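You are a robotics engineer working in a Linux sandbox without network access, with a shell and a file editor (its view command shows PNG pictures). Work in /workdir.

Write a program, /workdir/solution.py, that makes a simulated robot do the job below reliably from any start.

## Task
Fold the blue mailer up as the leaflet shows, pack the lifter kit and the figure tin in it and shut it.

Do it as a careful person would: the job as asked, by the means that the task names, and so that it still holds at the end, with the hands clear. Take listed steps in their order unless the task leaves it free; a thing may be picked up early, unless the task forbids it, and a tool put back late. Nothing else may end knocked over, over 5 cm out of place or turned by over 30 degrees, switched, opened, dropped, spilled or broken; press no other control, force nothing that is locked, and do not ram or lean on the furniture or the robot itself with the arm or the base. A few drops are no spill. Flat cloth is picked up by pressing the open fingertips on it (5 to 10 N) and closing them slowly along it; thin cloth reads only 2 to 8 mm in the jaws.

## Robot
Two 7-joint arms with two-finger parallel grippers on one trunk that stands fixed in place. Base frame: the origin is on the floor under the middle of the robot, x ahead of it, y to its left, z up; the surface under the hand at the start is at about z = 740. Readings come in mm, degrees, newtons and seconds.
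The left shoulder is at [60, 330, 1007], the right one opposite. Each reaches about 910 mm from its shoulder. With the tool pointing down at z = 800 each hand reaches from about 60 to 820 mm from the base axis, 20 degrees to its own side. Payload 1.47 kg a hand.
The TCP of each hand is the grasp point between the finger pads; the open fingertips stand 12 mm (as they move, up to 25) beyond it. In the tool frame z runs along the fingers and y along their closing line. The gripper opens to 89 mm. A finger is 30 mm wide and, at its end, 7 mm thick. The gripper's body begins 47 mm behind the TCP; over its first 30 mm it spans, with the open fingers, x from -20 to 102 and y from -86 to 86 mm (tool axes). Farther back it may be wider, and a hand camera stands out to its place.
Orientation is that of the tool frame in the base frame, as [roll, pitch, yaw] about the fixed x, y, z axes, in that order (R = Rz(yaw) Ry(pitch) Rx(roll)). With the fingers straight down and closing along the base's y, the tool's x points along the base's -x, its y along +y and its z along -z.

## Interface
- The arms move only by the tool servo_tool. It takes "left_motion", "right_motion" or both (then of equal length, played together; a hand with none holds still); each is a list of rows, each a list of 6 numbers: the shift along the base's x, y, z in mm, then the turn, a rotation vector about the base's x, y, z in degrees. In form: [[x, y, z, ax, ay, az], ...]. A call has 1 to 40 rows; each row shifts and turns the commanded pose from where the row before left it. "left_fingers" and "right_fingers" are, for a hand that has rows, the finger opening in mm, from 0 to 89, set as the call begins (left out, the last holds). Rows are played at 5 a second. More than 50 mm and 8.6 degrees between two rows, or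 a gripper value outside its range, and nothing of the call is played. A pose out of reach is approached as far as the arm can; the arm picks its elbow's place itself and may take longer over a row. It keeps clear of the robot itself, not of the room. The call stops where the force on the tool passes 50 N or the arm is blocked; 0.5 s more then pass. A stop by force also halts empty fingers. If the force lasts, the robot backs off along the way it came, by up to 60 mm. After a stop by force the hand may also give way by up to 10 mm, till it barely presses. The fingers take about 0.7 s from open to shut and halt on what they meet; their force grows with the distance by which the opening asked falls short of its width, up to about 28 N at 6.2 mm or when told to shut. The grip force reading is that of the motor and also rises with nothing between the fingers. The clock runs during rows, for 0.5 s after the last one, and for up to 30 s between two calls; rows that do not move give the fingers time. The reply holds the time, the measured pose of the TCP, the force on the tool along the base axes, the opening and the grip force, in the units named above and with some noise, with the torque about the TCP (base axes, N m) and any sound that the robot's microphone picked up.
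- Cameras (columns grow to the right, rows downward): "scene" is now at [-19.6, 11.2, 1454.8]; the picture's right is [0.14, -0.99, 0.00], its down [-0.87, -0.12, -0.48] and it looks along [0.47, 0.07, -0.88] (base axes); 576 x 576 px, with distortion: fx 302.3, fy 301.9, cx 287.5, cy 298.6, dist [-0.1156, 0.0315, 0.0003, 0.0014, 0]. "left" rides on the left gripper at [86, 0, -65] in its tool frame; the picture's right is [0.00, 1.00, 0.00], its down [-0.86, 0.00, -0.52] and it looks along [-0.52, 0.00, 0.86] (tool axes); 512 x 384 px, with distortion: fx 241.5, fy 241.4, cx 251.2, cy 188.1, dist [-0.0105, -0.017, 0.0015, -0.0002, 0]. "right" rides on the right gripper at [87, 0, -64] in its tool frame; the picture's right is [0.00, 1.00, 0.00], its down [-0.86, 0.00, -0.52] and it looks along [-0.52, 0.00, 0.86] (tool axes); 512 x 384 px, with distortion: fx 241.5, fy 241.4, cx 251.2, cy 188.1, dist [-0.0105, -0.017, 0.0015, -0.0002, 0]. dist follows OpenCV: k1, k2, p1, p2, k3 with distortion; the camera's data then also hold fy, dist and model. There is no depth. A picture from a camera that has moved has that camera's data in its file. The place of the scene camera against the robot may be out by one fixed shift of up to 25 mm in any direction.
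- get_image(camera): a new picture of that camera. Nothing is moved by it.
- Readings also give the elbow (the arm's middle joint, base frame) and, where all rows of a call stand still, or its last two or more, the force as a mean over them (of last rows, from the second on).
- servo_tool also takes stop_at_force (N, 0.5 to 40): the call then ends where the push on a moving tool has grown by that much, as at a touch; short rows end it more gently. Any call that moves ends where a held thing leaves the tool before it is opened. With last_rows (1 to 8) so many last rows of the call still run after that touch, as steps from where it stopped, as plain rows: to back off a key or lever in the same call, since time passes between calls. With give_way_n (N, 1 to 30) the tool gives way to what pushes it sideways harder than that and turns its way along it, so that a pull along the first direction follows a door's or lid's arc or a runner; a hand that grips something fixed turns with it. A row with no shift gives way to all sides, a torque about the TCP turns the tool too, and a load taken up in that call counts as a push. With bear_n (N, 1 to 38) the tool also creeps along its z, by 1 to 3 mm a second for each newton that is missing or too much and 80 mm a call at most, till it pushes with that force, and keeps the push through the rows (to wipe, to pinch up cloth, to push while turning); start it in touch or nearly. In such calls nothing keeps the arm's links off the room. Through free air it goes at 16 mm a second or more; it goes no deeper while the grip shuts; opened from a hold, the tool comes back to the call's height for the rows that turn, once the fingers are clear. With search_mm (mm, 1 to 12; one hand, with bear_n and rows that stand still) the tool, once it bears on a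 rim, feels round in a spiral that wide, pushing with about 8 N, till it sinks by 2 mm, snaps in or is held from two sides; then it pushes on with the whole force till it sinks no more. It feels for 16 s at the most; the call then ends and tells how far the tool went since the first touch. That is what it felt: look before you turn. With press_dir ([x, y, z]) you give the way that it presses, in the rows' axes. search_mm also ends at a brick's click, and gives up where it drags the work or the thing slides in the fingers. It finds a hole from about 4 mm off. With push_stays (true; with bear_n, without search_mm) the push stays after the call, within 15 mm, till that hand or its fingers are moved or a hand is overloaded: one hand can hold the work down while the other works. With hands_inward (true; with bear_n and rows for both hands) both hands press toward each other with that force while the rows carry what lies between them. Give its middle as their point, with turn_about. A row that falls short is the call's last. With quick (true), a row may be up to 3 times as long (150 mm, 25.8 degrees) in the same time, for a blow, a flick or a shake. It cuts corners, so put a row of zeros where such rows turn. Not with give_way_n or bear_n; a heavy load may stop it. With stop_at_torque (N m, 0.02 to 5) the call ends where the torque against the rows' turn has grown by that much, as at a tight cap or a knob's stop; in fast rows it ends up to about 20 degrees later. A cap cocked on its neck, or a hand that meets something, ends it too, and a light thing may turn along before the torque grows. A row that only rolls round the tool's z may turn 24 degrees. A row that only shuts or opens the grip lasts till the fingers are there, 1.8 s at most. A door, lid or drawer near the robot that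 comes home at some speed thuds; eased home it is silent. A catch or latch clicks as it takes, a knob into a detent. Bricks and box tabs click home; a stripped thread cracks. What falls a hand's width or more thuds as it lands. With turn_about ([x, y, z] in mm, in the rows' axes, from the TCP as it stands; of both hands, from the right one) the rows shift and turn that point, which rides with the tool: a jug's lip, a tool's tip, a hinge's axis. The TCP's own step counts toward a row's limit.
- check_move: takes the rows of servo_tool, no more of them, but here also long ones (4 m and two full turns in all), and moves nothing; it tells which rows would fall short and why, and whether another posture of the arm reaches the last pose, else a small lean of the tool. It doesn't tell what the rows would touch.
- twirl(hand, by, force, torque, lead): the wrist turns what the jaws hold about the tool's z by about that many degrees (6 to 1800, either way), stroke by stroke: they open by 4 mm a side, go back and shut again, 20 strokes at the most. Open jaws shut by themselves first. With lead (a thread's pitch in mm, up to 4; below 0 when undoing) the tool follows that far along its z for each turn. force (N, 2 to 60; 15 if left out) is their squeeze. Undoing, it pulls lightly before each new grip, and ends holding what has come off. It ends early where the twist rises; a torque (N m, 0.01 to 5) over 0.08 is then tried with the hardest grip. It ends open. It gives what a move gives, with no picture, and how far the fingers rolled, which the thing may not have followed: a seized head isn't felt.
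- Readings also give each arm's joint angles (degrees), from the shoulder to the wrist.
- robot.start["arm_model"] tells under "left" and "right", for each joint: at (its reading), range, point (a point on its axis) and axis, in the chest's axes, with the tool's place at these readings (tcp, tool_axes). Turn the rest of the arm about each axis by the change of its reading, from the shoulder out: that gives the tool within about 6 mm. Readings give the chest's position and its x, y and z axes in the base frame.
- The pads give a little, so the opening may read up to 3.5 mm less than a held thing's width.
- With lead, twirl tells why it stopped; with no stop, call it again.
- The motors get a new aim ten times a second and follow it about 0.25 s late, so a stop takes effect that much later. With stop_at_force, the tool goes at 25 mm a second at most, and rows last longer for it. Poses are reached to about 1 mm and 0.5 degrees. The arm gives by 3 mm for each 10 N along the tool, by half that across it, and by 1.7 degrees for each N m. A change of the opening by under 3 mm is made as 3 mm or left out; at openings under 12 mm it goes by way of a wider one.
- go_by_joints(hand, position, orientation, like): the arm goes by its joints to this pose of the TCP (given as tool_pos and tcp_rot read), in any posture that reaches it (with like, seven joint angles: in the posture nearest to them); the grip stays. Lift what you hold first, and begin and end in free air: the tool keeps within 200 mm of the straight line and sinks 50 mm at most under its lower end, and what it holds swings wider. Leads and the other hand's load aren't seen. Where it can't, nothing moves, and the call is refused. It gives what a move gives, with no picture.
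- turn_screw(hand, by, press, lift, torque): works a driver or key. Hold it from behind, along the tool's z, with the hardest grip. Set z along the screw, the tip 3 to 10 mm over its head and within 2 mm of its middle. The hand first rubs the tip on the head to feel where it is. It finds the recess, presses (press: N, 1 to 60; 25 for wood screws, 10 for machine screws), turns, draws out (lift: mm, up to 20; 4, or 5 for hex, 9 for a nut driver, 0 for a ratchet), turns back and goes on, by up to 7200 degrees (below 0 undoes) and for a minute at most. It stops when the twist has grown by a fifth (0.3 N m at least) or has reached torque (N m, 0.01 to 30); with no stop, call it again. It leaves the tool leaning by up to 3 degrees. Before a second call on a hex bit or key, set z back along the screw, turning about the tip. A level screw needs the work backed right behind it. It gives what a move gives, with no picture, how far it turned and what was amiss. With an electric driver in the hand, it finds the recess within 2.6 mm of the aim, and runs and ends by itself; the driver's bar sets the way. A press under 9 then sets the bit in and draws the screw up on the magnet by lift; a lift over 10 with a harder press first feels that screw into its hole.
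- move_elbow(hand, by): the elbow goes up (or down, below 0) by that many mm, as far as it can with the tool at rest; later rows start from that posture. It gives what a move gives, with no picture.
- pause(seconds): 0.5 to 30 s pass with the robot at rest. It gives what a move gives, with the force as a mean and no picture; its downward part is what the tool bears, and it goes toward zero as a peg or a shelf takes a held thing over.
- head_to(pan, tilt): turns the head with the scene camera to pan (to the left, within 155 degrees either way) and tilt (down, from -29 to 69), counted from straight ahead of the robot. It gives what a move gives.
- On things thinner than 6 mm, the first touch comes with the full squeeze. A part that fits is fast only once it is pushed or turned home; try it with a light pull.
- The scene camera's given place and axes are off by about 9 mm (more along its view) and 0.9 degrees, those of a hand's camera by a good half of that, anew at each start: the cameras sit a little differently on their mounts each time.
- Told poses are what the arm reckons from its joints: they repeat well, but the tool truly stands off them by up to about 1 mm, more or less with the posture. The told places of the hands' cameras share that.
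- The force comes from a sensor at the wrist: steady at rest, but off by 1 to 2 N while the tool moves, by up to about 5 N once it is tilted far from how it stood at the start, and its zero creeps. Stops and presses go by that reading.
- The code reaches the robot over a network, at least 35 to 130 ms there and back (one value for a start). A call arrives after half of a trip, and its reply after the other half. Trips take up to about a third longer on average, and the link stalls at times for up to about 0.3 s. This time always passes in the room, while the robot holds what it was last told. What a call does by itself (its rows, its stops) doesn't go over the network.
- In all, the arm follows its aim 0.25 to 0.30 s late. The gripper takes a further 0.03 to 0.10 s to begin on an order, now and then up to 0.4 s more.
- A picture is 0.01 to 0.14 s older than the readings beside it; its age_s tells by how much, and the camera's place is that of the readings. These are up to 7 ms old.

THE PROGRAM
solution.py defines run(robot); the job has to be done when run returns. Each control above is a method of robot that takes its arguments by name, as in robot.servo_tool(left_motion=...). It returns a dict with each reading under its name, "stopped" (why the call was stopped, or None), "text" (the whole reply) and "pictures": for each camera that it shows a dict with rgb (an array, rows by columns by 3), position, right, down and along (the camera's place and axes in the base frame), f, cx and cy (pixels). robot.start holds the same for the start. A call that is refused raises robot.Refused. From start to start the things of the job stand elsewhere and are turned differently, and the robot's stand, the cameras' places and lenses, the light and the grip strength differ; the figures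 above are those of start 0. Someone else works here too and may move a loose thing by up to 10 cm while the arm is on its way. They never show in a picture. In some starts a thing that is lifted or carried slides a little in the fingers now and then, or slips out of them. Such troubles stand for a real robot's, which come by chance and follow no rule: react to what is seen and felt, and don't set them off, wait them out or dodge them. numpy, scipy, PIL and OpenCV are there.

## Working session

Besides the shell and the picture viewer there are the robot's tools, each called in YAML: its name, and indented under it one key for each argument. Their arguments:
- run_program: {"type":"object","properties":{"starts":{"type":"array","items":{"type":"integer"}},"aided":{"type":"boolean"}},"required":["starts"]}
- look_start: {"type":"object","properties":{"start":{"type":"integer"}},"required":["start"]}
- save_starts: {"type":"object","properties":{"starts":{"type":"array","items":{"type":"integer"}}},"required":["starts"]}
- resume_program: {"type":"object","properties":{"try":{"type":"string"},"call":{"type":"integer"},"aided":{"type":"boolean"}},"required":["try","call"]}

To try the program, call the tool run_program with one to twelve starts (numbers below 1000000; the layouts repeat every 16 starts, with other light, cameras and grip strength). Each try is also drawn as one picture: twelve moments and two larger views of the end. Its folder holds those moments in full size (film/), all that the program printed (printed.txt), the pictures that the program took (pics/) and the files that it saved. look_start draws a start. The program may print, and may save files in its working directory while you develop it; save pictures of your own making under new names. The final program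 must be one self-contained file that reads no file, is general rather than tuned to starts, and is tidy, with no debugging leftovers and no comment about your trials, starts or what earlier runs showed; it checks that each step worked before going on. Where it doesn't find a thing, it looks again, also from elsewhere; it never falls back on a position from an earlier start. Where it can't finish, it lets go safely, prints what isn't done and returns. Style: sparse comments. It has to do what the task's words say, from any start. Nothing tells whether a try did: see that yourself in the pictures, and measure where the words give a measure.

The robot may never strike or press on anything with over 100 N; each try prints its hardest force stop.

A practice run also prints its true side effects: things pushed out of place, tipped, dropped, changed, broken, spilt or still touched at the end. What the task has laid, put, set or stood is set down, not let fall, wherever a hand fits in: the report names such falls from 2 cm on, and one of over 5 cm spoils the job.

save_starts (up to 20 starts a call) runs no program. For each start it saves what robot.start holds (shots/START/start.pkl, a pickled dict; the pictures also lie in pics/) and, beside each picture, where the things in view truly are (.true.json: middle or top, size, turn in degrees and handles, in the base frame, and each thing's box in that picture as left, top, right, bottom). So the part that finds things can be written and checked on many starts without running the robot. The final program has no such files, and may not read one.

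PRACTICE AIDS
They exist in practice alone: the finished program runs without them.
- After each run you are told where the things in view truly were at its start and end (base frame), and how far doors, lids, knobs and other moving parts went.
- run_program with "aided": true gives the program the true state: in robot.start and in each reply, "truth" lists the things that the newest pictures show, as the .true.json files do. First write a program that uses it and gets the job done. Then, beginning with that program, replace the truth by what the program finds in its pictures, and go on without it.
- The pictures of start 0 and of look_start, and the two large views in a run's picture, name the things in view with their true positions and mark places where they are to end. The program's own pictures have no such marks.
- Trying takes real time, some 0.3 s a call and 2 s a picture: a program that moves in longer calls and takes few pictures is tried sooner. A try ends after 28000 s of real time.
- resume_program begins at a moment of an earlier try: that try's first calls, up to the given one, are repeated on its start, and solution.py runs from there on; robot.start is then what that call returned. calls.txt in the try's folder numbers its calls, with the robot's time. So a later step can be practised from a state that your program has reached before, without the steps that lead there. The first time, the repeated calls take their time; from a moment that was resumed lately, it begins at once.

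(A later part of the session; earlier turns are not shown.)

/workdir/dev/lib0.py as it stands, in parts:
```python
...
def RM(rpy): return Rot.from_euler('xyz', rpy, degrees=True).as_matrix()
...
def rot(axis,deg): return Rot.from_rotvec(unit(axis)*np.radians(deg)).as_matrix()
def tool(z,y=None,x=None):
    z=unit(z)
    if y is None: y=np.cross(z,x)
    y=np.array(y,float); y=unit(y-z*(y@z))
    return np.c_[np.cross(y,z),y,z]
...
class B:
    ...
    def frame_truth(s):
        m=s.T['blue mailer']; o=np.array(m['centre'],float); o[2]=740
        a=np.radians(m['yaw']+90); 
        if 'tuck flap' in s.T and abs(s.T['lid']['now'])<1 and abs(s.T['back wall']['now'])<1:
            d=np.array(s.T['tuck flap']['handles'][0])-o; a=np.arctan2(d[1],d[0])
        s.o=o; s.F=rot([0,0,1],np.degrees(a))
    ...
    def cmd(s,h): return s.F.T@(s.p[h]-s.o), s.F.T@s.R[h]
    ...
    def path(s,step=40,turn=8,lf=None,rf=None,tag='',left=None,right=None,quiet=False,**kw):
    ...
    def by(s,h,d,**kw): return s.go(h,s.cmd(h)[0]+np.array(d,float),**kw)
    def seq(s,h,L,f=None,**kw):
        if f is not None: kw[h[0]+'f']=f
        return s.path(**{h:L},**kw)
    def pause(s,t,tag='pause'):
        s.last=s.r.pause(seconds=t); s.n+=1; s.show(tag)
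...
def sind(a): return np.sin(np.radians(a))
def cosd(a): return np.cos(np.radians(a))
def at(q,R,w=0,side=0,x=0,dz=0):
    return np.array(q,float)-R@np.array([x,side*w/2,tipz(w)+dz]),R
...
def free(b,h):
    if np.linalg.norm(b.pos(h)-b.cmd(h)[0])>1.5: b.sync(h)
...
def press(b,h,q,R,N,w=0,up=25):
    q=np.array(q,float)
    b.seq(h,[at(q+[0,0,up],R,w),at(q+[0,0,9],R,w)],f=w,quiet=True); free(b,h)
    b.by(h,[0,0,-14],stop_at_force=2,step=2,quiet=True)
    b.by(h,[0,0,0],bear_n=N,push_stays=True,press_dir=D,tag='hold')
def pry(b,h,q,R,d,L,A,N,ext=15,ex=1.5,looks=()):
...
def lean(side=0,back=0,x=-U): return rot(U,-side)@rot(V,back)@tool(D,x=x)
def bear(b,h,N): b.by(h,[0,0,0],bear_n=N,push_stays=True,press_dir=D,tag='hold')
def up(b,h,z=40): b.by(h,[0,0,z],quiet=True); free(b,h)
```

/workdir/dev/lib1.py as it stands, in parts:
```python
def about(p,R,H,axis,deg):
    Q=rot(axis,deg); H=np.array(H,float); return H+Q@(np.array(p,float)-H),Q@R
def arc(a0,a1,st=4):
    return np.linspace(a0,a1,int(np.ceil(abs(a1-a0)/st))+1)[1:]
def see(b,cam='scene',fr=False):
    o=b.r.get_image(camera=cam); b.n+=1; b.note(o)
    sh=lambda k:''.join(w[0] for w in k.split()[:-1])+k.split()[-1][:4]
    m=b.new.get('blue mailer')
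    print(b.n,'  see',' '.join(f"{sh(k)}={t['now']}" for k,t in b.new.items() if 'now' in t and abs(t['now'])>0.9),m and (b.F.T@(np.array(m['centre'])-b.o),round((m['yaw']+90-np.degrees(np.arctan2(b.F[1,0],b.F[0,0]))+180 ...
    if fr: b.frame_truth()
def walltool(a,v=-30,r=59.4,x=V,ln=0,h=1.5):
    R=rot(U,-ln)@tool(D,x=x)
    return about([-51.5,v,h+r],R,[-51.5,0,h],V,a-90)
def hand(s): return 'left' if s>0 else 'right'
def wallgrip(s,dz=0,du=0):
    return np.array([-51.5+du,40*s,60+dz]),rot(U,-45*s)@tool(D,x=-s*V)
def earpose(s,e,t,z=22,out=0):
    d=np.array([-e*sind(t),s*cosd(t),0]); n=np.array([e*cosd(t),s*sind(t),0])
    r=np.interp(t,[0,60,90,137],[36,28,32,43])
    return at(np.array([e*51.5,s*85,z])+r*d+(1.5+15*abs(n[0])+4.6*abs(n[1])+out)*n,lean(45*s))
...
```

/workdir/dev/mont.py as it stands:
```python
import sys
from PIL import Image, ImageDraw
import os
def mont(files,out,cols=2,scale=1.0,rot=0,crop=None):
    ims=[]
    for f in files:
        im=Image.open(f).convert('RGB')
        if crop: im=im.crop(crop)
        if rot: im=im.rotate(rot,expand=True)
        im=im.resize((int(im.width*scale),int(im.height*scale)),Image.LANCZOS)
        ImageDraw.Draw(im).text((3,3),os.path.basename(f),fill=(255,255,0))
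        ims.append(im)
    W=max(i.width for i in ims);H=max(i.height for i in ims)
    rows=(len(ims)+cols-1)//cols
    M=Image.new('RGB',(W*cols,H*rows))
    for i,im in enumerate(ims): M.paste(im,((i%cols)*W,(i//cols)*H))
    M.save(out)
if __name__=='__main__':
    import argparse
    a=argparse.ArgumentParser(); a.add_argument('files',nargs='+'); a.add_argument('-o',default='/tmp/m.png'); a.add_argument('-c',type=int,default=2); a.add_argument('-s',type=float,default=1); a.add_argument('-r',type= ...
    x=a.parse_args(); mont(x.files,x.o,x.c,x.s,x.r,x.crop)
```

resume_program:
  try: "029_start9"
  call: 51
  aided: true

```text
start 9: the program ran to its end; ended at 196 s after 21 calls; force stops 0; side effects: swap box right side is still touched; swap box right roll is still touched; picture: runs/033_start9/film.png
truly, at the start (base frame, mm): blue mailer middle [391.0, 98.0, 741.0], turned -96.0 degrees; lifter kit middle [457.0, -238.0, 759.0], turned 113.0 degrees; blue mailer inside top [395.0, 98.0, 743.0], turned -96.0 degrees; figure tin middle [551.0, -204.0, 758.0], turned 106.0 degrees; swap goods board middle [504.0, -221.0, 745.0], turned 110.0 degrees; blue mailer right inner wall middle [372.0, -90.0, 741.0], turned to -0.0 degrees (shut 90.0, open 0.0); blue mailer back wall middle [473.0, 90.0, 741.0], turned to -0.0 degrees (shut 90.0, open 0.0); blue mailer left back ear middle [483.0, 197.0, 741.0], turned to 0.0 degrees (shut 90.0, open 0.0); blue mailer left outer wall middle [403.0, 218.0, 741.0], turned to -0.0 degrees (shut 90.0, open 0.0); blue mailer right wall top middle [375.0, -56.0, 741.0], turned to -0.0 degrees (shut 90.0, open 0.0); blue mailer right back ear middle [461.0, -17.0, 741.0], turned to 0.0 degrees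 (shut 90.0, open 0.0); blue mailer left wall top middle [406.0, 252.0, 741.0], turned to -0.0 degrees (shut 90.0, open 0.0); blue mailer right lid wing middle [544.0, -18.0, 741.0], turned to 0.0 degrees (shut 90.0, open 0.0); blue mailer lid middle [554.0, 82.0, 741.0], turned to -0.0 degrees (shut 90.0, open 0.0); blue mailer left lid wing middle [564.0, 181.0, 741.0], turned to 0.0 degrees (shut 90.0, open 0.0); blue mailer right outer wall middle [379.0, -21.0, 741.0], turned to -0.0 degrees (shut 90.0, open 0.0)
truly, at the end (base frame, mm): blue mailer middle [386.0, 101.0, 741.0], turned -93.0 degrees; lifter kit middle [457.0, -238.0, 759.0], turned 113.0 degrees; blue mailer inside top [390.0, 101.0, 743.0], turned -93.0 degrees; figure tin middle [551.0, -204.0, 758.0], turned 106.0 degrees; blue mailer right wall top middle [377.0, -53.0, 741.0], turned to 0.2 degrees (shut 90.0, open 0.0); blue mailer right outer wall middle [380.0, -19.0, 741.0], turned to -0.0 degrees (shut 90.0, open 0.0); blue mailer right inner wall middle [376.0, -87.0, 742.0], turned to -0.0 degrees (shut 90.0, open 0.0); blue mailer tuck flap middle [464.0, 97.0, 930.0], turned to 1.0 degrees (shut 90.0, open 0.0); blue mailer right front ear middle [320.0, -3.0, 770.0], turned to -1.1 degrees (shut 90.0, open 0.0); blue mailer right back ear middle [437.0, -9.0, 771.0], turned to -1.4 degrees (shut 90.0, open 0.0); blue mailer lid middle [454.0, 97.0, 853.0], turned to 1.4 degrees (shut 90.0, open 0.0); blue mailer right lid wing middle [448.0, -3.0, 853.0], turned to 0.1 degrees (shut 90.0, open 0.0); blue mailer front wall middle [327.0, 105.0, 772.0], turned to 74.4 degrees (shut 90.0, open 0.0); blue mailer back wall middle [443.0, 98.0, 773.0], turned to 81.2 degrees (shut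 90.0, open 0.0); blue mailer left lid wing middle [460.0, 197.0, 853.0], turned to 0.1 degrees (shut 90.0, open 0.0); swap goods board middle [504.0, -221.0, 745.0], turned 110.0 degrees
truly, parts that move: blue mailer right inner wall turns from 90 (shut) to 0 (open) degrees: -0 at the start, -0 to -0 on the way, -0 at the end; blue mailer back wall turns from 90 (shut) to 0 (open) degrees: -0 at the start, -0 to 141.3 on the way, 81.2 at the end; blue mailer left back ear turns from 90 (shut) to 0 (open) degrees: 0 at the start, -10.6 to 0 on the way, -6.4 at the end; blue mailer left outer wall turns from 90 (shut) to 0 (open) degrees: -0 at the start, -0 to -0 on the way, -0 at the end; blue mailer right wall top turns from 90 (shut) to 0 (open) degrees: -0 at the start, -0 to 0.2 on the way, 0.2 at the end; blue mailer right back ear turns from 90 (shut) to 0 (open) degrees: 0 at the start, -10.6 to 0 on the way, -1.4 at the end; blue mailer left wall top turns from 90 (shut) to 0 (open) degrees: -0 at the start, -0 to -0 on the way, -0 at the end; blue mailer right lid wing turns from 90 (shut) to 0 (open) degrees: 0 at the start, 0 to 0.1 on the way, 0.1 at the end
1   see tflap=1.7 rfear=-1.1 lid=9.1 fwall=74.6 bwall=134.6 lfear=-1.1 (array([393.,  99., 742.]), np.float64(-6.0), 0)
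2 in l [31.5 -0.  57. ] e[ 3.9 -0.   3.9] F[1.8 0.8 6.6] w0.0 
3   see bwall=139.5 rbear=-6.0 lid=1.2 rfear=-1.1 fwall=74.6 lbear=-5.8 (array([0., 0., 1.]), np.float64(0.0), 0)
4 pause l [30.4 -0.  55.6] e[ 2.8 -0.   2.5] F[1.1 0.6 5.6] w0.0 | r [  -4.  -153.3   24.1] e[0. 0. 0.] F[-1.8 -2.  14.3] w0.0 
5   see bwall=141.3 rbear=-10.6 lid=1.2 rfear=-1.1 fwall=74.6 lbear=-10.6 (array([0., 0., 1.]), np.float64(0.0), 0)
6 70 l [136.8   0.4 212.3] e[ 0.5  0.4 -1. ] F[ 0.1 -0.1 -0.2] w0.0 
7   see tflap=1.1 rfear=-1.1 rbear=-1.4 lid=1.4 fwall=74.5 bwall=81.2 (array([-3.1,  0.7,  1. ]), np.float64(1.0), 0)
8 in l [31.4  0.2 55.9] e[3.8 0.2 2.8] F[1.4 0.6 5.1] w0.0 
9   see bwall=138.5 rbear=-4.5 lid=1.0 rfear=-1.1 fwall=74.5 lbear=-4.2 (array([-3.1,  0.7,  1. ]), np.float64(1.0), 0)
10 pause l [30.8  0.1 55.2] e[3.2 0.1 2.1] F[1.2 0.5 4.1] w0.0 | r [  -4.  -152.5   24. ] e[ 0.   0.8 -0.1] F[-1.7  0.  13.9] w0.0 
11   see bwall=139.5 rbear=-6.8 lid=1.0 rfear=-1.1 fwall=74.5 lbear=-6.8 (array([-3.1,  0.7,  1. ]), np.float64(1.0), 0)
12 70 l [136.9   0.4 212.4] e[ 0.6  0.4 -0.9] F[0. 0. 0.] w0.0 
13   see tflap=1.1 rfear=-1.1 rbear=-1.4 lid=1.4 fwall=74.4 bwall=81.2 (array([-5.2,  1.5,  1. ]), np.float64(2.0), 0)
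14 in l [30.8  0.3 55.3] e[3.3 0.3 2.2] F[1.4 0.6 4.8] w0.0 
15   see bwall=137.9 rbear=-3.7 lid=1.1 rfear=-1.1 fwall=74.4 lbear=-3.2 (array([-5.2,  1.5,  1. ]), np.float64(2.0), 0)
16 pause l [30.3  0.2 54.4] e[2.8 0.2 1.3] F[1.1 0.5 4. ] w0.0 | r [  -4.  -152.2   24. ] e[-0.   1.1 -0.1] F[-1.7 -0.3 13.8] w0.0 
17   see bwall=139.0 rbear=-6.4 rfear=-1.1 lid=1.1 fwall=74.4 lbear=-6.4 (array([-5.2,  1.5,  1. ]), np.float64(2.0), 0)
18 70 l [136.7   0.5 212.3] e[ 0.4  0.5 -1. ] F[-0.3  0.2 -0.2] w0.0 
19   see tflap=1.0 rfear=-1.1 rbear=-1.4 lid=1.4 fwall=74.4 bwall=81.2 (array([-7.2,  1.3,  1. ]), np.float64(3.0), 0)
20 pause l [136.4   0.2 212.5] e[ 0.1  0.2 -0.8] F[-0.2  0.3 -0.2] w0.0 | r [  -3.8 -151.9   24. ] e[ 0.2  1.3 -0.1] F[-1.6 -0.1 13.6] w0.0 
21   see tflap=1.0 rfear=-1.1 rbear=-1.4 lid=1.4 fwall=74.4 bwall=81.2 (array([-7.2,  1.3,  1. ]), np.float64(3.0), 0)
```

```bash
cd /workdir; cat > dev/lib2.py <<'EOF'
def locate(b,cam='scene'):
    see(b,cam); m=b.T['blue mailer']; b.o=np.r_[np.array(m['centre'][:2],float),740]; b.F=rot(Z,m['yaw']+90)
def wait(b,t): b.last=b.r.pause(seconds=t); b.n+=1
def front_wall(b):
    Rw=tool(D,x=V); Rh=lean(40,15,U)
    b.path(left=[([60,100,150],tool(D,x=-V)),([85,30,100],Rh)],right=[([-150,-60,150],Rw),([-150,-30,100],Rw)],lf=0,rf=0,quiet=True)
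    press(b,'left',[92,-20,0],Rh,10)
    pry(b,'right',[-114.5,-30,0],Rw,U,166,35,4,ext=6,ex=1.2)
    bear(b,'left',20); b.o=b.o+b.F@[4.5,0,0]
    w=60
    def pt(be):
        R=rot(V,np.interp(be,[7,50,80],[-20,-20,-10]))@Rw
        return at([51.5-166*cosd(be)+3*cosd(be),-30,1.5+166*sind(be)],R,w,-1,dz=-np.interp(be,[7,40,80],[15,11,24]))
    p,R=pt(7)
    b.seq('right',[(p+[-15,0,50],R),(p+[-15,0,0],R),(p,R)],f=w,tag='at edge')
    b.seq('right',[pt(t) for t in arc(7,80,3)],tag='80'); see(b,'right')
    def gp(be,a):
        p,R=walltool(a); return p+[103-103*cosd(be),0,103*sind(be)],R
    b.seq('right',[gp(80,80)]*3,f=0,step=8,tag='pinch'); wait(b,2); see(b,'right')
    b.seq('right',[gp(t,90) for t in arc(80,45,4)],tag='45'); see(b)
    b.seq('left',[(b.cmd('left')[0]+[0,20,40],None),([70,200,160],None),([100,220,240],lean(10,0,-V))],quiet=True); free(b,'left'); see(b)
    b.seq('right',[gp(t,90) for t in arc(45,0,5)]+[walltool(a) for a in arc(90,142)],tag='142'); wait(b,4); see(b)
    b.seq('right',[walltool(a) for a in arc(142,86,6)],tag='86')
    b.seq('right',[walltool(86)]*3,f=40,quiet=True); b.by('right',[0,0,60],quiet=True); locate(b)
def back_wall(b):
    Rh=lean(-40,0); Rp=lean()
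    def pt(g,r=200):
        return at([51.5+r*cosd(g)+1.5*sind(g),-20,1.5+r*sind(g)-1.5*cosd(g)],lean(0,np.interp(r,[60,200],[15,0])),x=15)
    b.path(right=[([-40,-120,150],tool(D,x=V-U)),([-10,-150,100],Rh)],left=[([180,120,260],tool(D,x=-V-U)),at([262,-20,220],Rp,x=15)],lf=0,rf=0,quiet=True)
    press(b,'right',[0,-138,0],Rh,18)
    IN=[pt(g,r) for g,r in zip(np.linspace(132,140,8),np.linspace(200,55,8))]
    b.seq('left',[at([262,-20,55],Rp,x=15)]+[pt(g,np.interp(g,[15,40],[205,200])) for g in arc(12,132)]+IN+[pt(g,55) for g in arc(140,149,3)],tag='149'); wait(b,4); see(b)
    b.seq('left',[pt(140,55)]+IN[::-1]+[pt(g) for g in arc(132,75,8)],quiet=True)
    b.seq('left',[([130,60,290],None),([100,220,280],None)],quiet=True); up(b,'right',60); locate(b)
def take_wall(b,s):
    h=hand(s); p,R=wallgrip(s,du=-3)
    b.seq(h,[([-50,170*s,150],tool(D,x=-s*V-U)),(p+[0,30*s,80],R),(p,R)],f=60,quiet=True)
    b.seq(h,[wallgrip(s)]*4,f=0,tag='pinch')
def leave_wall(b,s):
    h=hand(s); p,R=wallgrip(s)
    b.seq(h,[(p,R)]*3,f=50,quiet=True)
    b.seq(h,[(p+[0,30*s,80],R),([-50,200*s,150],tool(D,x=-s*V-U)),([0,230*s,130],lean(45*s))],quiet=True); free(b,h)
def ear(b,s,e,T=150):
    h=hand(s); z=15; p,R=earpose(s,e,0,z,out=14)
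    b.seq(h,[(p+[0,70*s,60],R),(p+[0,40*s,0],R),(p,R)],f=0,quiet=True)
    b.seq(h,[earpose(s,e,t,z) for t in np.r_[0,arc(0,T,6)]],step=8,quiet=True); wait(b,3); see(b)
    b.seq(h,[earpose(s,e,t,z) for t in arc(T,90,12)]+[(earpose(s,e,90,z)[0]+[0,50*s,30],R)],quiet=True); see(b)
EOF
cat > dev/e13.py <<'EOF'
def run(robot):
    b=B(robot); b.frame_truth()
    front_wall(b); back_wall(b)
    b.seq('left',[([0,230,130],lean(45))],quiet=True)
    take_wall(b,1); ear(b,-1,1); ear(b,-1,-1); b.seq('right',[([0,-230,130],lean(-45))],quiet=True); leave_wall(b,1); locate(b)
    take_wall(b,-1); ear(b,1,1); ear(b,1,-1); see(b,'right')
EOF
cat dev/lib0.py dev/lib1.py dev/lib2.py dev/e13.py > solution.py
```

```text
(no output)
```

run_program:
  starts: [9]
  aided: true

```text
start 9: the program ran to its end; ended at 163 s after 75 calls; force stops 0; side effects: swap box front is still touched; picture: runs/034_start9/film.png
truly, at the start (base frame, mm): blue mailer middle [391.0, 98.0, 741.0], turned -96.0 degrees; lifter kit middle [457.0, -238.0, 759.0], turned 113.0 degrees; blue mailer inside top [395.0, 98.0, 743.0], turned -96.0 degrees; figure tin middle [551.0, -204.0, 758.0], turned 106.0 degrees; swap goods board middle [504.0, -221.0, 745.0], turned 110.0 degrees; blue mailer right inner wall middle [372.0, -90.0, 741.0], turned to -0.0 degrees (shut 90.0, open 0.0); blue mailer back wall middle [473.0, 90.0, 741.0], turned to -0.0 degrees (shut 90.0, open 0.0); blue mailer left back ear middle [483.0, 197.0, 741.0], turned to 0.0 degrees (shut 90.0, open 0.0); blue mailer left outer wall middle [403.0, 218.0, 741.0], turned to -0.0 degrees (shut 90.0, open 0.0); blue mailer right wall top middle [375.0, -56.0, 741.0], turned to -0.0 degrees (shut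 90.0, open 0.0); blue mailer right back ear middle [461.0, -17.0, 741.0], turned to 0.0 degrees (shut 90.0, open 0.0); blue mailer left wall top middle [406.0, 252.0, 741.0], turned to -0.0 degrees (shut 90.0, open 0.0); blue mailer right lid wing middle [544.0, -18.0, 741.0], turned to 0.0 degrees (shut 90.0, open 0.0); blue mailer lid middle [554.0, 82.0, 741.0], turned to -0.0 degrees (shut 90.0, open 0.0); blue mailer left lid wing middle [564.0, 181.0, 741.0], turned to 0.0 degrees (shut 90.0, open 0.0); blue mailer right outer wall middle [379.0, -21.0, 741.0], turned to -0.0 degrees (shut 90.0, open 0.0)
truly, at the end (base frame, mm): blue mailer middle [397.0, 99.0, 742.0], turned -95.0 degrees; lifter kit middle [457.0, -238.0, 759.0], turned 113.0 degrees; blue mailer inside top [401.0, 99.0, 743.0], turned -95.0 degrees; figure tin middle [551.0, -204.0, 758.0], turned 106.0 degrees; blue mailer front wall middle [345.0, 104.0, 774.0], turned to 89.2 degrees (shut 90.0, open 0.0); blue mailer right front ear middle [360.0, 15.0, 772.0], turned to 83.6 degrees (shut 90.0, open 0.0); blue mailer left wall top middle [411.0, 253.0, 742.0], turned to -0.0 degrees (shut 90.0, open 0.0); blue mailer left inner wall middle [414.0, 287.0, 742.0], turned to -0.0 degrees (shut 90.0, open 0.0); blue mailer left outer wall middle [408.0, 219.0, 742.0], turned to 0.1 degrees (shut 90.0, open 0.0); blue mailer left front ear middle [376.0, 188.0, 772.0], turned to 85.4 degrees (shut 90.0, open 0.0); blue mailer left back ear middle [441.0, 185.0, 775.0], turned to 77.8 degrees (shut 90.0, open 0.0); blue mailer right back ear middle [424.0, 7.0, 775.0], turned to 79.4 degrees (shut 90.0, open 0.0); blue mailer right outer wall middle [386.0, -20.0, 742.0], turned to 0.1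 degrees (shut 90.0, open 0.0); blue mailer back wall middle [455.0, 94.0, 772.0], turned to 78.6 degrees (shut 90.0, open 0.0); blue mailer left lid wing middle [480.0, 192.0, 852.0], turned to 0.5 degrees (shut 90.0, open 0.0); blue mailer right wall top middle [383.0, -55.0, 742.0], turned to 0.2 degrees (shut 90.0, open 0.0)
truly, parts that move: blue mailer right inner wall turns from 90 (shut) to 0 (open) degrees: -0 at the start, -0 to -0 on the way, -0 at the end; blue mailer back wall turns from 90 (shut) to 0 (open) degrees: -0 at the start, -0 to 143.5 on the way, 78.6 at the end; blue mailer left back ear turns from 90 (shut) to 0 (open) degrees: 0 at the start, -15.7 to 136.9 on the way, 77.8 at the end; blue mailer left outer wall turns from 90 (shut) to 0 (open) degrees: -0 at the start, -0 to 0.2 on the way, 0.1 at the end; blue mailer right wall top turns from 90 (shut) to 0 (open) degrees: -0 at the start, -0 to 0.2 on the way, 0.2 at the end; blue mailer right back ear turns from 90 (shut) to 0 (open) degrees: 0 at the start, -15.7 to 139.7 on the way, 79.4 at the end; blue mailer left wall top turns from 90 (shut) to 0 (open) degrees: -0 at the start, -0 to -0 on the way, -0 at the end; blue mailer right lid wing turns from 90 (shut) to 0 (open) degrees: 0 at the start, 0 to 0.4 on the way, 0.4 at the end
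.8, 56. ]), np.float64(0.0), 79)
16 pinch r [ 23.6 -31.  161.5] e[ 0.3 -1.   0.1] F[-1.8 -0.9 -0.9] w2.7 
18   see bwall=78.2 lid=1.9 (array([41.7,  0.8, 54. ]), np.float64(0.0), 80)
19 45 r [-21.  -30.9 134.1] e[ 0.4 -0.9  0.4] F[ 1.1 -2.4  0.7] w2.7 
20   see bwall=46.1 fwall=42.4 lid=1.2 (array([15.5,  1.1, 39. ]), np.float64(0.0), 47)
22   see fwall=43.0 bwall=46.1 (array([14.4,  2. , 39. ]), np.float64(0.0), 47)
23 142 r [ -4.1 -30.   40.2] e[ 0.6 -0.   2.1] F[-1.6 -1.   6.4] w3.3 
25   see fwall=140.6 rfear=-8.6 bwall=33.8 lfear=-8.6 (array([2.4, 1.7, 2. ]), np.float64(0.0), 1)
26 86 r [-55.  -31.2  61.1] e[ 0.6 -1.2  0.3] F[ 0.  -0.1 -0.1] w2.7 
29   see fwall=81.0 rfear=-1.2 lfear=-1.2 bwall=33.2 (array([0.5, 0.5, 1. ]), np.float64(0.0), 0)
33 hold r [  -0.9 -154.    23.7] e[0. 0. 0.] F[-2.2 -2.8 15.3] w0.0 
35 149 l [ 31.1 -20.1  56. ] e[ 5.1 -0.1  5.2] F[3.5 0.5 9. ] w0.0 
37   see bwall=143.5 rbear=-15.7 rfear=-1.2 lid=1.3 fwall=80.9 lbear=-15.7 tflap=1.1 (array([-0.1,  1. ,  1. ]), np.float64(0.0), 0)
41   see rfear=-1.1 rbear=-3.0 fwall=80.8 bwall=81.4 lid=1.4 tflap=1.1 (array([-2.1,  0.8,  2. ]), np.float64(1.0), 0)
44 pinch l [-51.1  40.8  59.6] e[ 0.4  0.8 -0.4] F[-2.  -0.6  1.7] w2.7 
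48   see rbear=139.7 fwall=89.3 rfear=-1.1 lfear=-1.1 bwall=82.3 lid=1.0 lbear=-2.9 (array([2.7, 3.3, 2. ]), np.float64(1.0), 0)
50   see fwall=89.5 lfear=-1.1 rbear=79.4 rfear=-1.1 bwall=78.0 lbear=-2.9 (array([0.9, 1.1, 2. ]), np.float64(0.0), 0)
54   see rfear=147.2 fwall=89.7 rbear=79.4 lfear=-1.1 bwall=77.7 lbear=-2.9 (array([0.9, 1.1, 2. ]), np.float64(0.0), 0)
56   see fwall=89.7 lfear=-1.1 rfear=83.7 rbear=79.4 bwall=77.7 lbear=-2.9 (array([0.9, 1.1, 2. ]), np.float64(0.0), 0)
60   see lfear=-1.1 lbear=-2.9 rbear=79.4 rfear=83.7 (array([0.9, 1.1, 1. ]), np.float64(0.0), 0)
62 pinch r [-50.5 -40.5  60.7] e[ 1.  -0.5  0.7] F[ 0.3  0.5 -0.5] w2.7 
66   see lbear=136.9 fwall=88.8 rfear=83.6 lfear=-1.1 bwall=82.5 rbear=79.4 (array([ 3.3, -2.7,  2. ]), np.float64(-1.0), 1)
68   see fwall=89.1 rfear=83.6 lbear=77.8 lfear=-1.1 rbear=79.4 bwall=78.8 (array([ 2.1, -0.8,  2. ]), np.float64(0.0), 0)
72   see lfear=149.7 fwall=89.1 lbear=77.8 rfear=83.6 rbear=79.4 bwall=78.6 (array([ 2.1, -0.8,  2. ]), np.float64(0.0), 1)
74   see fwall=89.2 rfear=83.6 lfear=85.4 lbear=77.8 rbear=79.4 bwall=78.6 (array([ 2.1, -0.8,  2. ]), np.float64(0.0), 0)
75   see fwall=89.2 rfear=83.6 lfear=85.4 lbear=77.8 rbear=79.4 bwall=78.6 (array([ 2.1, -0.8,  2. ]), np.float64(0.0), 0)
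```

```bash
cd /workdir; cat >> dev/lib2.py <<'EOF'
def side(b,s,u=24,second=False):
    h,A=hand(s),hand(-s); pa,Ra=wallgrip(-s)
    P=lambda v,z:np.array([u,s*v,z])
    R=lean(45*s)
    b.path(**{h:[at(P(250,70),R),at(P(250,12),R)],A:[about(pa,Ra,[0,-s*(88 if second else 220),0],U,s*(6.5 if second else 4.5))]},quiet=True,**{h[0]+'f':0}); see(b)
    b.seq(h,[at(P(200,8),R)],step=15,quiet=True)
    b.seq(A,[(pa-[0,0,2],Ra)],step=3,turn=1.5,tag='down'); see(b)
    def up_(a,w=0): return at(P(88.2+113*cosd(a)+5*sind(a),1.5+113*sind(a)-5*cosd(a)*min(1,a/45)),R,w,-s)
    b.seq(h,[up_(a) for a in arc(4,75,4)],tag='75'); see(b)
    w=50
    b.seq(h,[up_(75,w*k/3) for k in (1,2,3)],f=w,tag='open'); 
    b.seq(h,[up_(a,w) for a in arc(75,84,3)],tag='84'); see(b,A)
    def roll(t):
        Rr=lean(s*np.interp(t,[90,170],[45,0])); r=np.interp(t,[90,180],[50,42])
        n=np.array([sind(t),-cosd(t)]); y=Rr@[0,1,0]*s; y=y[1:]*[s,1]*np.sign(y[1]*s)
        q=np.array([88.2,64.9])+r*np.array([cosd(t),sind(t)])+np.interp(t,[90,180],[1.5,3])*n+6*y*(y@n>0)*1.0
        return at(P(*q),Rr,w,-s*np.sign((Rr@[0,1,0])[1]))
    b.seq(h,[roll(t) for t in arc(80,130,4)],tag='130'); see(b,A)
    b.seq(h,[roll(t) for t in arc(130,180,4)],tag='180'); see(b,A)
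    R0=lean()
    b.seq(h,[at(P(46+w/2,40),R0,w),at(P(50+w/2,30),R0,w)],step=4,tag='30'); see(b,A)
    b.seq(h,[at(P(85,22),R0,w)],step=3,tag='mid'); see(b,A)
    b.seq(h,[at(P(85,22),R0,w)]*5,f=25,tag='25'); see(b,A)
    o=b.seq(h,[at(P(85,22),R0,w)]*5,f=0,tag='shut'); print(o['text']); see(b,A)
    b.seq(h,[at(P(85,22),R0,w)]*5,f=50,tag='open'); see(b,A)
EOF
cat > dev/e14.py <<'EOF'
def run(robot):
    b=B(robot); locate(b)
    b.F=RM(robot.start['right_tcp_rot'])@wallgrip(-1)[1].T; b.F=rot(Z,np.degrees(np.arctan2(b.F[1,0],b.F[0,0])))
    side(b,1)
EOF
cat dev/lib0.py dev/lib1.py dev/lib2.py dev/e14.py > solution.py
```

```text
(no output)
```

resume_program:
  try: "034_start9"
  call: 75
  aided: true

```text
start 9: the program ran to its end; ended at 191 s after 25 calls; force stops 0; side effects: swap box front is still touched; swap box left inner is still touched; picture: runs/035_start9/film.png
truly, at the start (base frame, mm): blue mailer middle [391.0, 98.0, 741.0], turned -96.0 degrees; lifter kit middle [457.0, -238.0, 759.0], turned 113.0 degrees; blue mailer inside top [395.0, 98.0, 743.0], turned -96.0 degrees; figure tin middle [551.0, -204.0, 758.0], turned 106.0 degrees; swap goods board middle [504.0, -221.0, 745.0], turned 110.0 degrees; blue mailer right inner wall middle [372.0, -90.0, 741.0], turned to -0.0 degrees (shut 90.0, open 0.0); blue mailer back wall middle [473.0, 90.0, 741.0], turned to -0.0 degrees (shut 90.0, open 0.0); blue mailer left back ear middle [483.0, 197.0, 741.0], turned to 0.0 degrees (shut 90.0, open 0.0); blue mailer left outer wall middle [403.0, 218.0, 741.0], turned to -0.0 degrees (shut 90.0, open 0.0); blue mailer right wall top middle [375.0, -56.0, 741.0], turned to -0.0 degrees (shut 90.0, open 0.0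); blue mailer right back ear middle [461.0, -17.0, 741.0], turned to 0.0 degrees (shut 90.0, open 0.0); blue mailer left wall top middle [406.0, 252.0, 741.0], turned to -0.0 degrees (shut 90.0, open 0.0); blue mailer right lid wing middle [544.0, -18.0, 741.0], turned to 0.0 degrees (shut 90.0, open 0.0); blue mailer lid middle [554.0, 82.0, 741.0], turned to -0.0 degrees (shut 90.0, open 0.0); blue mailer left lid wing middle [564.0, 181.0, 741.0], turned to 0.0 degrees (shut 90.0, open 0.0); blue mailer right outer wall middle [379.0, -21.0, 741.0], turned to -0.0 degrees (shut 90.0, open 0.0)
truly, at the end (base frame, mm): blue mailer middle [397.0, 100.0, 741.0], turned -95.0 degrees; lifter kit middle [457.0, -238.0, 759.0], turned 113.0 degrees; blue mailer inside top [401.0, 99.0, 743.0], turned -95.0 degrees; figure tin middle [551.0, -204.0, 758.0], turned 106.0 degrees; blue mailer left back ear middle [441.0, 181.0, 776.0], turned to 89.1 degrees (shut 90.0, open 0.0); blue mailer left outer wall middle [405.0, 188.0, 773.0], turned to 88.8 degrees (shut 90.0, open 0.0); blue mailer left inner wall middle [404.0, 170.0, 782.0], turned to 103.5 degrees (shut 90.0, open 0.0); blue mailer left wall top middle [405.0, 186.0, 807.0], turned to 49.6 degrees (shut 90.0, open 0.0); blue mailer front wall middle [346.0, 104.0, 773.0], turned to 89.9 degrees (shut 90.0, open 0.0); blue mailer left front ear middle [376.0, 187.0, 772.0], turned to 89.4 degrees (shut 90.0, open 0.0); blue mailer right front ear middle [361.0, 15.0, 772.0], turned to 83.6 degrees (shut 90.0, open 0.0); blue mailer left lid wing middle [483.0, 192.0, 851.0], turned to 0.0 degrees (shut 90.0, open 0.0); blue mailer back wall middle [456.0, 95.0, 772.0], turned to 76.9 degrees (shut 90.0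, open 0.0); blue mailer right back ear middle [426.0, 8.0, 776.0], turned to 79.4 degrees (shut 90.0, open 0.0); blue mailer right outer wall middle [387.0, -20.0, 742.0], turned to 0.7 degrees (shut 90.0, open 0.0); blue mailer lid middle [475.0, 93.0, 851.0], turned to -0.4 degrees (shut 90.0, open 0.0)
truly, parts that move: blue mailer right inner wall turns from 90 (shut) to 0 (open) degrees: -0 at the start, -0 to -0 on the way, -0 at the end; blue mailer back wall turns from 90 (shut) to 0 (open) degrees: -0 at the start, -0 to 143.5 on the way, 76.9 at the end; blue mailer left back ear turns from 90 (shut) to 0 (open) degrees: 0 at the start, -15.7 to 136.9 on the way, 89.1 at the end; blue mailer left outer wall turns from 90 (shut) to 0 (open) degrees: -0 at the start, -0 to 90.4 on the way, 88.8 at the end; blue mailer right wall top turns from 90 (shut) to 0 (open) degrees: -0 at the start, -0 to 0.2 on the way, 0.2 at the end; blue mailer right back ear turns from 90 (shut) to 0 (open) degrees: 0 at the start, -15.7 to 139.7 on the way, 79.4 at the end; blue mailer left wall top turns from 90 (shut) to 0 (open) degrees: -0 at the start, -0 to 68.2 on the way, 49.6 at the end; blue mailer right lid wing turns from 90 (shut) to 0 (open) degrees: 0 at the start, 0 to 0.4 on the way, 0.4 at the end
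ll=78.2 rbear=79.4 lfear=88.5 bwall=75.5 (array([0., 0., 2.]), np.float64(0.2), 0)
12 130 l [ 24.2  97.8 111.1] e[0.2 0.5 0.1] F[-0.9  0.8  2.1] w49.5 
13   see liwall=13.0 fwall=89.8 lwtop=25.9 rfear=83.6 lbear=90.1 lowall=90.4 lfear=90.0 rbear=79.4 bwall=75.5 (array([0., 0., 1.]), np.float64(0.2), 0)
14 180 l [24.5 77.1 91.2] e[ 0.5 -0.1  0.6] F[-0.4  0.2  2.2] w49.5 
15   see lwtop=67.0 liwall=24.3 fwall=89.9 lbear=90.9 rfear=83.6 lowall=88.8 lfear=89.4 bwall=75.8 rbear=79.4 (array([0., 0., 1.]), np.float64(0.2), 0)
16 30 l [23.7 74.5 52.6] e[-0.3 -0.5 -0.1] F[-0.3 -0.3  1.5] w50.1 
17   see lbear=89.1 liwall=71.1 lwtop=68.2 lowall=88.1 fwall=89.9 lfear=89.3 rfear=83.6 bwall=75.9 rbear=79.4 (array([0., 0., 1.]), np.float64(0.2), 0)
18 mid l [23.8 84.6 44.9] e[-0.2 -0.4  0.2] F[ 0.2 -1.2  1.7] w50.1 
19   see lbear=89.0 lowall=88.6 liwall=87.5 lwtop=65.4 fwall=89.9 lfear=89.4 rfear=83.6 bwall=76.0 rbear=79.4 (array([0.9, 1.1, 1. ]), np.float64(0.2), 0)
20 25 l [23.5 83.9 44.6] e[-0.5 -1.1 -0.1] F[-0.4 -3.2  0.2] w25.5 
21   see lbear=89.2 liwall=104.0 lowall=89.2 lwtop=59.9 fwall=89.7 lfear=89.4 rfear=83.6 bwall=76.2 rbear=79.4 (array([0.7, 3.1, 2. ]), np.float64(1.2), 0)
22 shut l [24.7 85.3 44.1] e[ 0.7  0.3 -0.6] F[ 1.1  1.7 -0.3] w9.3 
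time_s: 189.4
left_tool_pos: [429.3, 181.7, 784.1]
left_tcp_rot: [-179.6, -0.1, 174.7]
left_ft_force: [1.3, 1.6, -0.3]
left_mean force: [0.4, 0.9, -0.13]
left_moment: [0.0, -0.2, 0.1]
left_gripper_width: 9.3
left_grip_force: 27.7
left_joint angles: [-62.0, 55.1, 84.2, 138.0, -68.2, 60.9, -116.8]
left_elbow: [220.1, 520.1, 1170.0]
right_tool_pos: [342.2, 64.1, 799.7]
right_tcp_rot: [180.0, -45.2, 84.8]
right_ft_force: [-1.3, -0.5, 3.5]
right_mean force: [0.0, 0.7, 4.2]
right_moment: [0.31, -0.03, -0.05]
right_gripper_width: 3.3
right_grip_force: 25.4
right_joint angles: [154.5, -60.3, -98.3, 144.6, 55.4, -28.1, -115.6]
right_elbow: [315.9, -394.0, 1145.9]
left joints allow a turn about the tool's z of: [60.0, -330.0]
chest position: [-0.0, -0.1, 1006.9]
chest axes: [[1.0, 0.0, 0.0], [0.0, 1.0, 0.0], [0.0, 0.0, 1.0]]
head pan, tilt: [-0.7, 65.3]
23   see lbear=90.0 liwall=120.9 lowall=90.4 lwtop=58.6 fwall=89.8 lfear=89.9 rfear=83.6 bwall=76.8 rbear=79.4 (array([0., 0., 2.]), np.float64(0.2), 0)
24 open l [24.2 84.5 44. ] e[ 0.2 -0.5 -0.7] F[ 0.1 -0.5  0. ] w50.4 
25   see lbear=89.1 lowall=88.8 liwall=103.5 lwtop=49.6 fwall=89.9 lfear=89.4 rfear=83.6 bwall=76.9 rbear=79.4 (array([-0.1,  1. ,  1. ]), np.float64(0.2), 0)
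```

```bash
cd /workdir; ls runs/035_start9/pics | grep png | tr '\n' ' '; python dev/mont.py $(ls runs/035_start9/pics/*right.png | tail -6) -c 3 -s 1 --crop 100 0 512 260
cat > dev/e15.py <<'EOF'
def run(robot):
    b=B(robot); locate(b)
    b.F=RM(robot.start['right_tcp_rot'])@wallgrip(-1)[1].T; b.F=rot(Z,np.degrees(np.arctan2(b.F[1,0],b.F[0,0])))
    for k in range(3):
        b.by('left',[0,0,-3],step=1,tag='down'); see(b,'right')
    b.seq('left',[(None,None)]*5,f=50,tag='open'); see(b,'right')
EOF
cat dev/lib0.py dev/lib1.py dev/lib2.py dev/e15.py > solution.py
```

```text
096_right.png 097_scene.png 099_scene.png 102_scene.png 104_scene.png 107_right.png 109_right.png 111_right.png 114_right.png 116_right.png 118_right.png 120_right.png 122_right.png 
```

View /tmp/m.png

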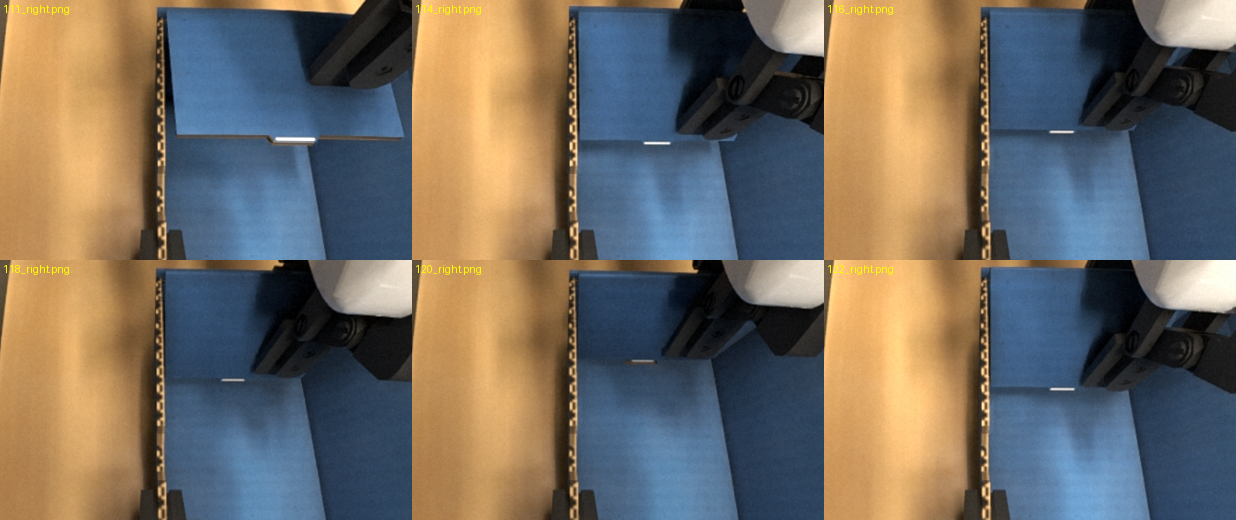

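resume_program:
  try: "035_start9"
  call: 97
  aided: true

```text
start 9: the program ran to its end; ended at 196 s after 9 calls; force stops 0; side effects: swap box front is still touched; swap box lid is still touched; swap box left dust is still touched; swap box left inner is still touched; picture: runs/036_start9/film.png
truly, at the start (base frame, mm): blue mailer middle [391.0, 98.0, 741.0], turned -96.0 degrees; lifter kit middle [457.0, -238.0, 759.0], turned 113.0 degrees; blue mailer inside top [395.0, 98.0, 743.0], turned -96.0 degrees; figure tin middle [551.0, -204.0, 758.0], turned 106.0 degrees; swap goods board middle [504.0, -221.0, 745.0], turned 110.0 degrees; blue mailer right inner wall middle [372.0, -90.0, 741.0], turned to -0.0 degrees (shut 90.0, open 0.0); blue mailer back wall middle [473.0, 90.0, 741.0], turned to -0.0 degrees (shut 90.0, open 0.0); blue mailer left back ear middle [483.0, 197.0, 741.0], turned to 0.0 degrees (shut 90.0, open 0.0); blue mailer left outer wall middle [403.0, 218.0, 741.0], turned to -0.0 degrees (shut 90.0, open 0.0); blue mailer right wall top middle [375.0, -56.0, 741.0], turned to -0.0 degrees (shut 90.0, open 0.0); blue mailer right back ear middle [461.0, -17.0, 741.0], turned to 0.0 degrees (shut 90.0, open 0.0); blue mailer left wall top middle [406.0, 252.0, 741.0], turned to -0.0 degrees (shut 90.0, open 0.0); blue mailer right lid wing middle [544.0, -18.0, 741.0], turned to 0.0 degrees (shut 90.0, open 0.0); blue mailer lid middle [554.0, 82.0, 741.0], turned to -0.0 degrees (shut 90.0, open 0.0); blue mailer left lid wing middle [564.0, 181.0, 741.0], turned to 0.0 degrees (shut 90.0, open 0.0); blue mailer right outer wall middle [379.0, -21.0, 741.0], turned to -0.0 degrees (shut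 90.0, open 0.0)
truly, at the end (base frame, mm): blue mailer middle [397.0, 100.0, 741.0], turned -95.0 degrees; lifter kit middle [457.0, -238.0, 759.0], turned 113.0 degrees; blue mailer inside top [401.0, 99.0, 743.0], turned -95.0 degrees; figure tin middle [551.0, -204.0, 758.0], turned 106.0 degrees; blue mailer left back ear middle [441.0, 181.0, 776.0], turned to 89.1 degrees (shut 90.0, open 0.0); blue mailer left outer wall middle [405.0, 188.0, 773.0], turned to 88.9 degrees (shut 90.0, open 0.0); blue mailer left inner wall middle [404.0, 170.0, 782.0], turned to 103.8 degrees (shut 90.0, open 0.0); blue mailer left wall top middle [405.0, 186.0, 807.0], turned to 50.2 degrees (shut 90.0, open 0.0); blue mailer front wall middle [346.0, 104.0, 773.0], turned to 89.9 degrees (shut 90.0, open 0.0); blue mailer left front ear middle [376.0, 187.0, 772.0], turned to 89.4 degrees (shut 90.0, open 0.0); blue mailer right front ear middle [361.0, 15.0, 772.0], turned to 83.6 degrees (shut 90.0, open 0.0); blue mailer left lid wing middle [484.0, 192.0, 851.0], turned to -0.2 degrees (shut 90.0, open 0.0); blue mailer back wall middle [456.0, 94.0, 772.0], turned to 77.4 degrees (shut 90.0, open 0.0); blue mailer right back ear middle [426.0, 8.0, 776.0], turned to 79.4 degrees (shut 90.0, open 0.0); blue mailer right outer wall middle [387.0, -20.0, 742.0], turned to 0.7 degrees (shut 90.0, open 0.0); blue mailer lid middle [475.0, 93.0, 851.0], turned to -2.0 degrees (shut 90.0, open 0.0)
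truly, parts that move: blue mailer right inner wall turns from 90 (shut) to 0 (open) degrees: -0 at the start, -0 to -0 on the way, -0 at the end; blue mailer back wall turns from 90 (shut) to 0 (open) degrees: -0 at the start, -0 to 78.6 on the way, 77.4 at the end; blue mailer left back ear turns from 90 (shut) to 0 (open) degrees: 0 at the start, 0 to 90.9 on the way, 89.1 at the end; blue mailer left outer wall turns from 90 (shut) to 0 (open) degrees: -0 at the start, -0 to 90.4 on the way, 88.9 at the end; blue mailer right wall top turns from 90 (shut) to 0 (open) degrees: -0 at the start, -0 to 0.2 on the way, 0.2 at the end; blue mailer right back ear turns from 90 (shut) to 0 (open) degrees: 0 at the start, 0 to 79.4 on the way, 79.4 at the end; blue mailer left wall top turns from 90 (shut) to 0 (open) degrees: -0 at the start, -0 to 68.2 on the way, 50.2 at the end; blue mailer right lid wing turns from 90 (shut) to 0 (open) degrees: 0 at the start, 0 to 0.4 on the way, 0.4 at the end
1   see lbear=90.0 liwall=120.9 lowall=90.4 lwtop=58.6 fwall=89.8 lfear=89.9 rfear=83.6 bwall=76.8 rbear=79.4 (array([397.,  99., 742.]), np.float64(-5.0), 0)
2 down l [24.7 85.3 44. ] e[ 0. -0.  3.] F[0.  3.  6.1] w9.3 
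3   see lbear=90.0 liwall=121.1 lowall=90.4 lwtop=58.4 fwall=89.8 lfear=89.9 rfear=83.6 bwall=77.1 rbear=79.4 (array([0., 0., 1.]), np.float64(0.2), 0)
4 down l [24.7 85.2 44. ] e[ 0.  -0.1  6. ] F[-2.7  5.1 13.6] w9.3 
5   see lbear=90.0 liwall=121.1 lowall=90.4 lwtop=58.4 fwall=89.8 lfear=89.9 rfear=83.6 bwall=77.4 rbear=79.4 lid=-1.5 (array([0., 0., 1.]), np.float64(0.2), 0)
6 down l [24.7 85.1 44. ] e[ 0.  -0.2  9. ] F[-5.4  7.1 21.5] w9.3 
7   see lbear=90.0 liwall=121.0 lowall=90.4 lwtop=58.5 fwall=89.8 lfear=89.9 rfear=83.6 bwall=77.7 rbear=79.4 lid=-2.1 (array([0., 0., 1.]), np.float64(0.2), 0)
8 open l [25.1 84.8 43.7] e[ 0.4 -0.5  8.7] F[-0.8 -0.5 -0.1] w49.5 
9   see lbear=89.1 lowall=88.9 liwall=103.8 lwtop=50.2 fwall=89.9 lfear=89.4 rfear=83.6 bwall=77.4 rbear=79.4 lid=-2.0 (array([-0.1,  1. ,  1. ]), np.float64(0.2), 0)
```

```bash
cd /workdir; cat > dev/e15.py <<'EOF'
def run(robot):
    b=B(robot); see(b); b.F=rot(Z,-6)
    b.o=np.array(robot.start['right_tool_pos'])-b.F@(walltool(90)[0]+[103-103*cosd(45),0,103*sind(45)])
    def gp(be,a):
        p,R=walltool(a); return p+[103-103*cosd(be),0,103*sind(be)],R
    b.seq('right',[gp(t,90) for t in arc(45,0,5)],tag='90')
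    for T,dz in ((144,3),(147,4),(149,6)):
        b.seq('right',[walltool(a) for a in arc(90,138)]+[walltool(a,h=1.5-dz*(a-138)/(T-138)) for a in arc(138,T,2)],tag=str(T)); b.pause(4); see(b); print(b.last['right_moment'])
        b.seq('right',[walltool(a) for a in arc(T,88,6)],tag='88')
        b.seq('right',[walltool(88)]*4,f=40,quiet=True); see(b)
        b.seq('right',[walltool(88)]*4,f=0,quiet=True)
EOF
cat dev/lib0.py dev/lib1.py dev/lib2.py dev/e15.py > solution.py
```

```text
(no output)
```

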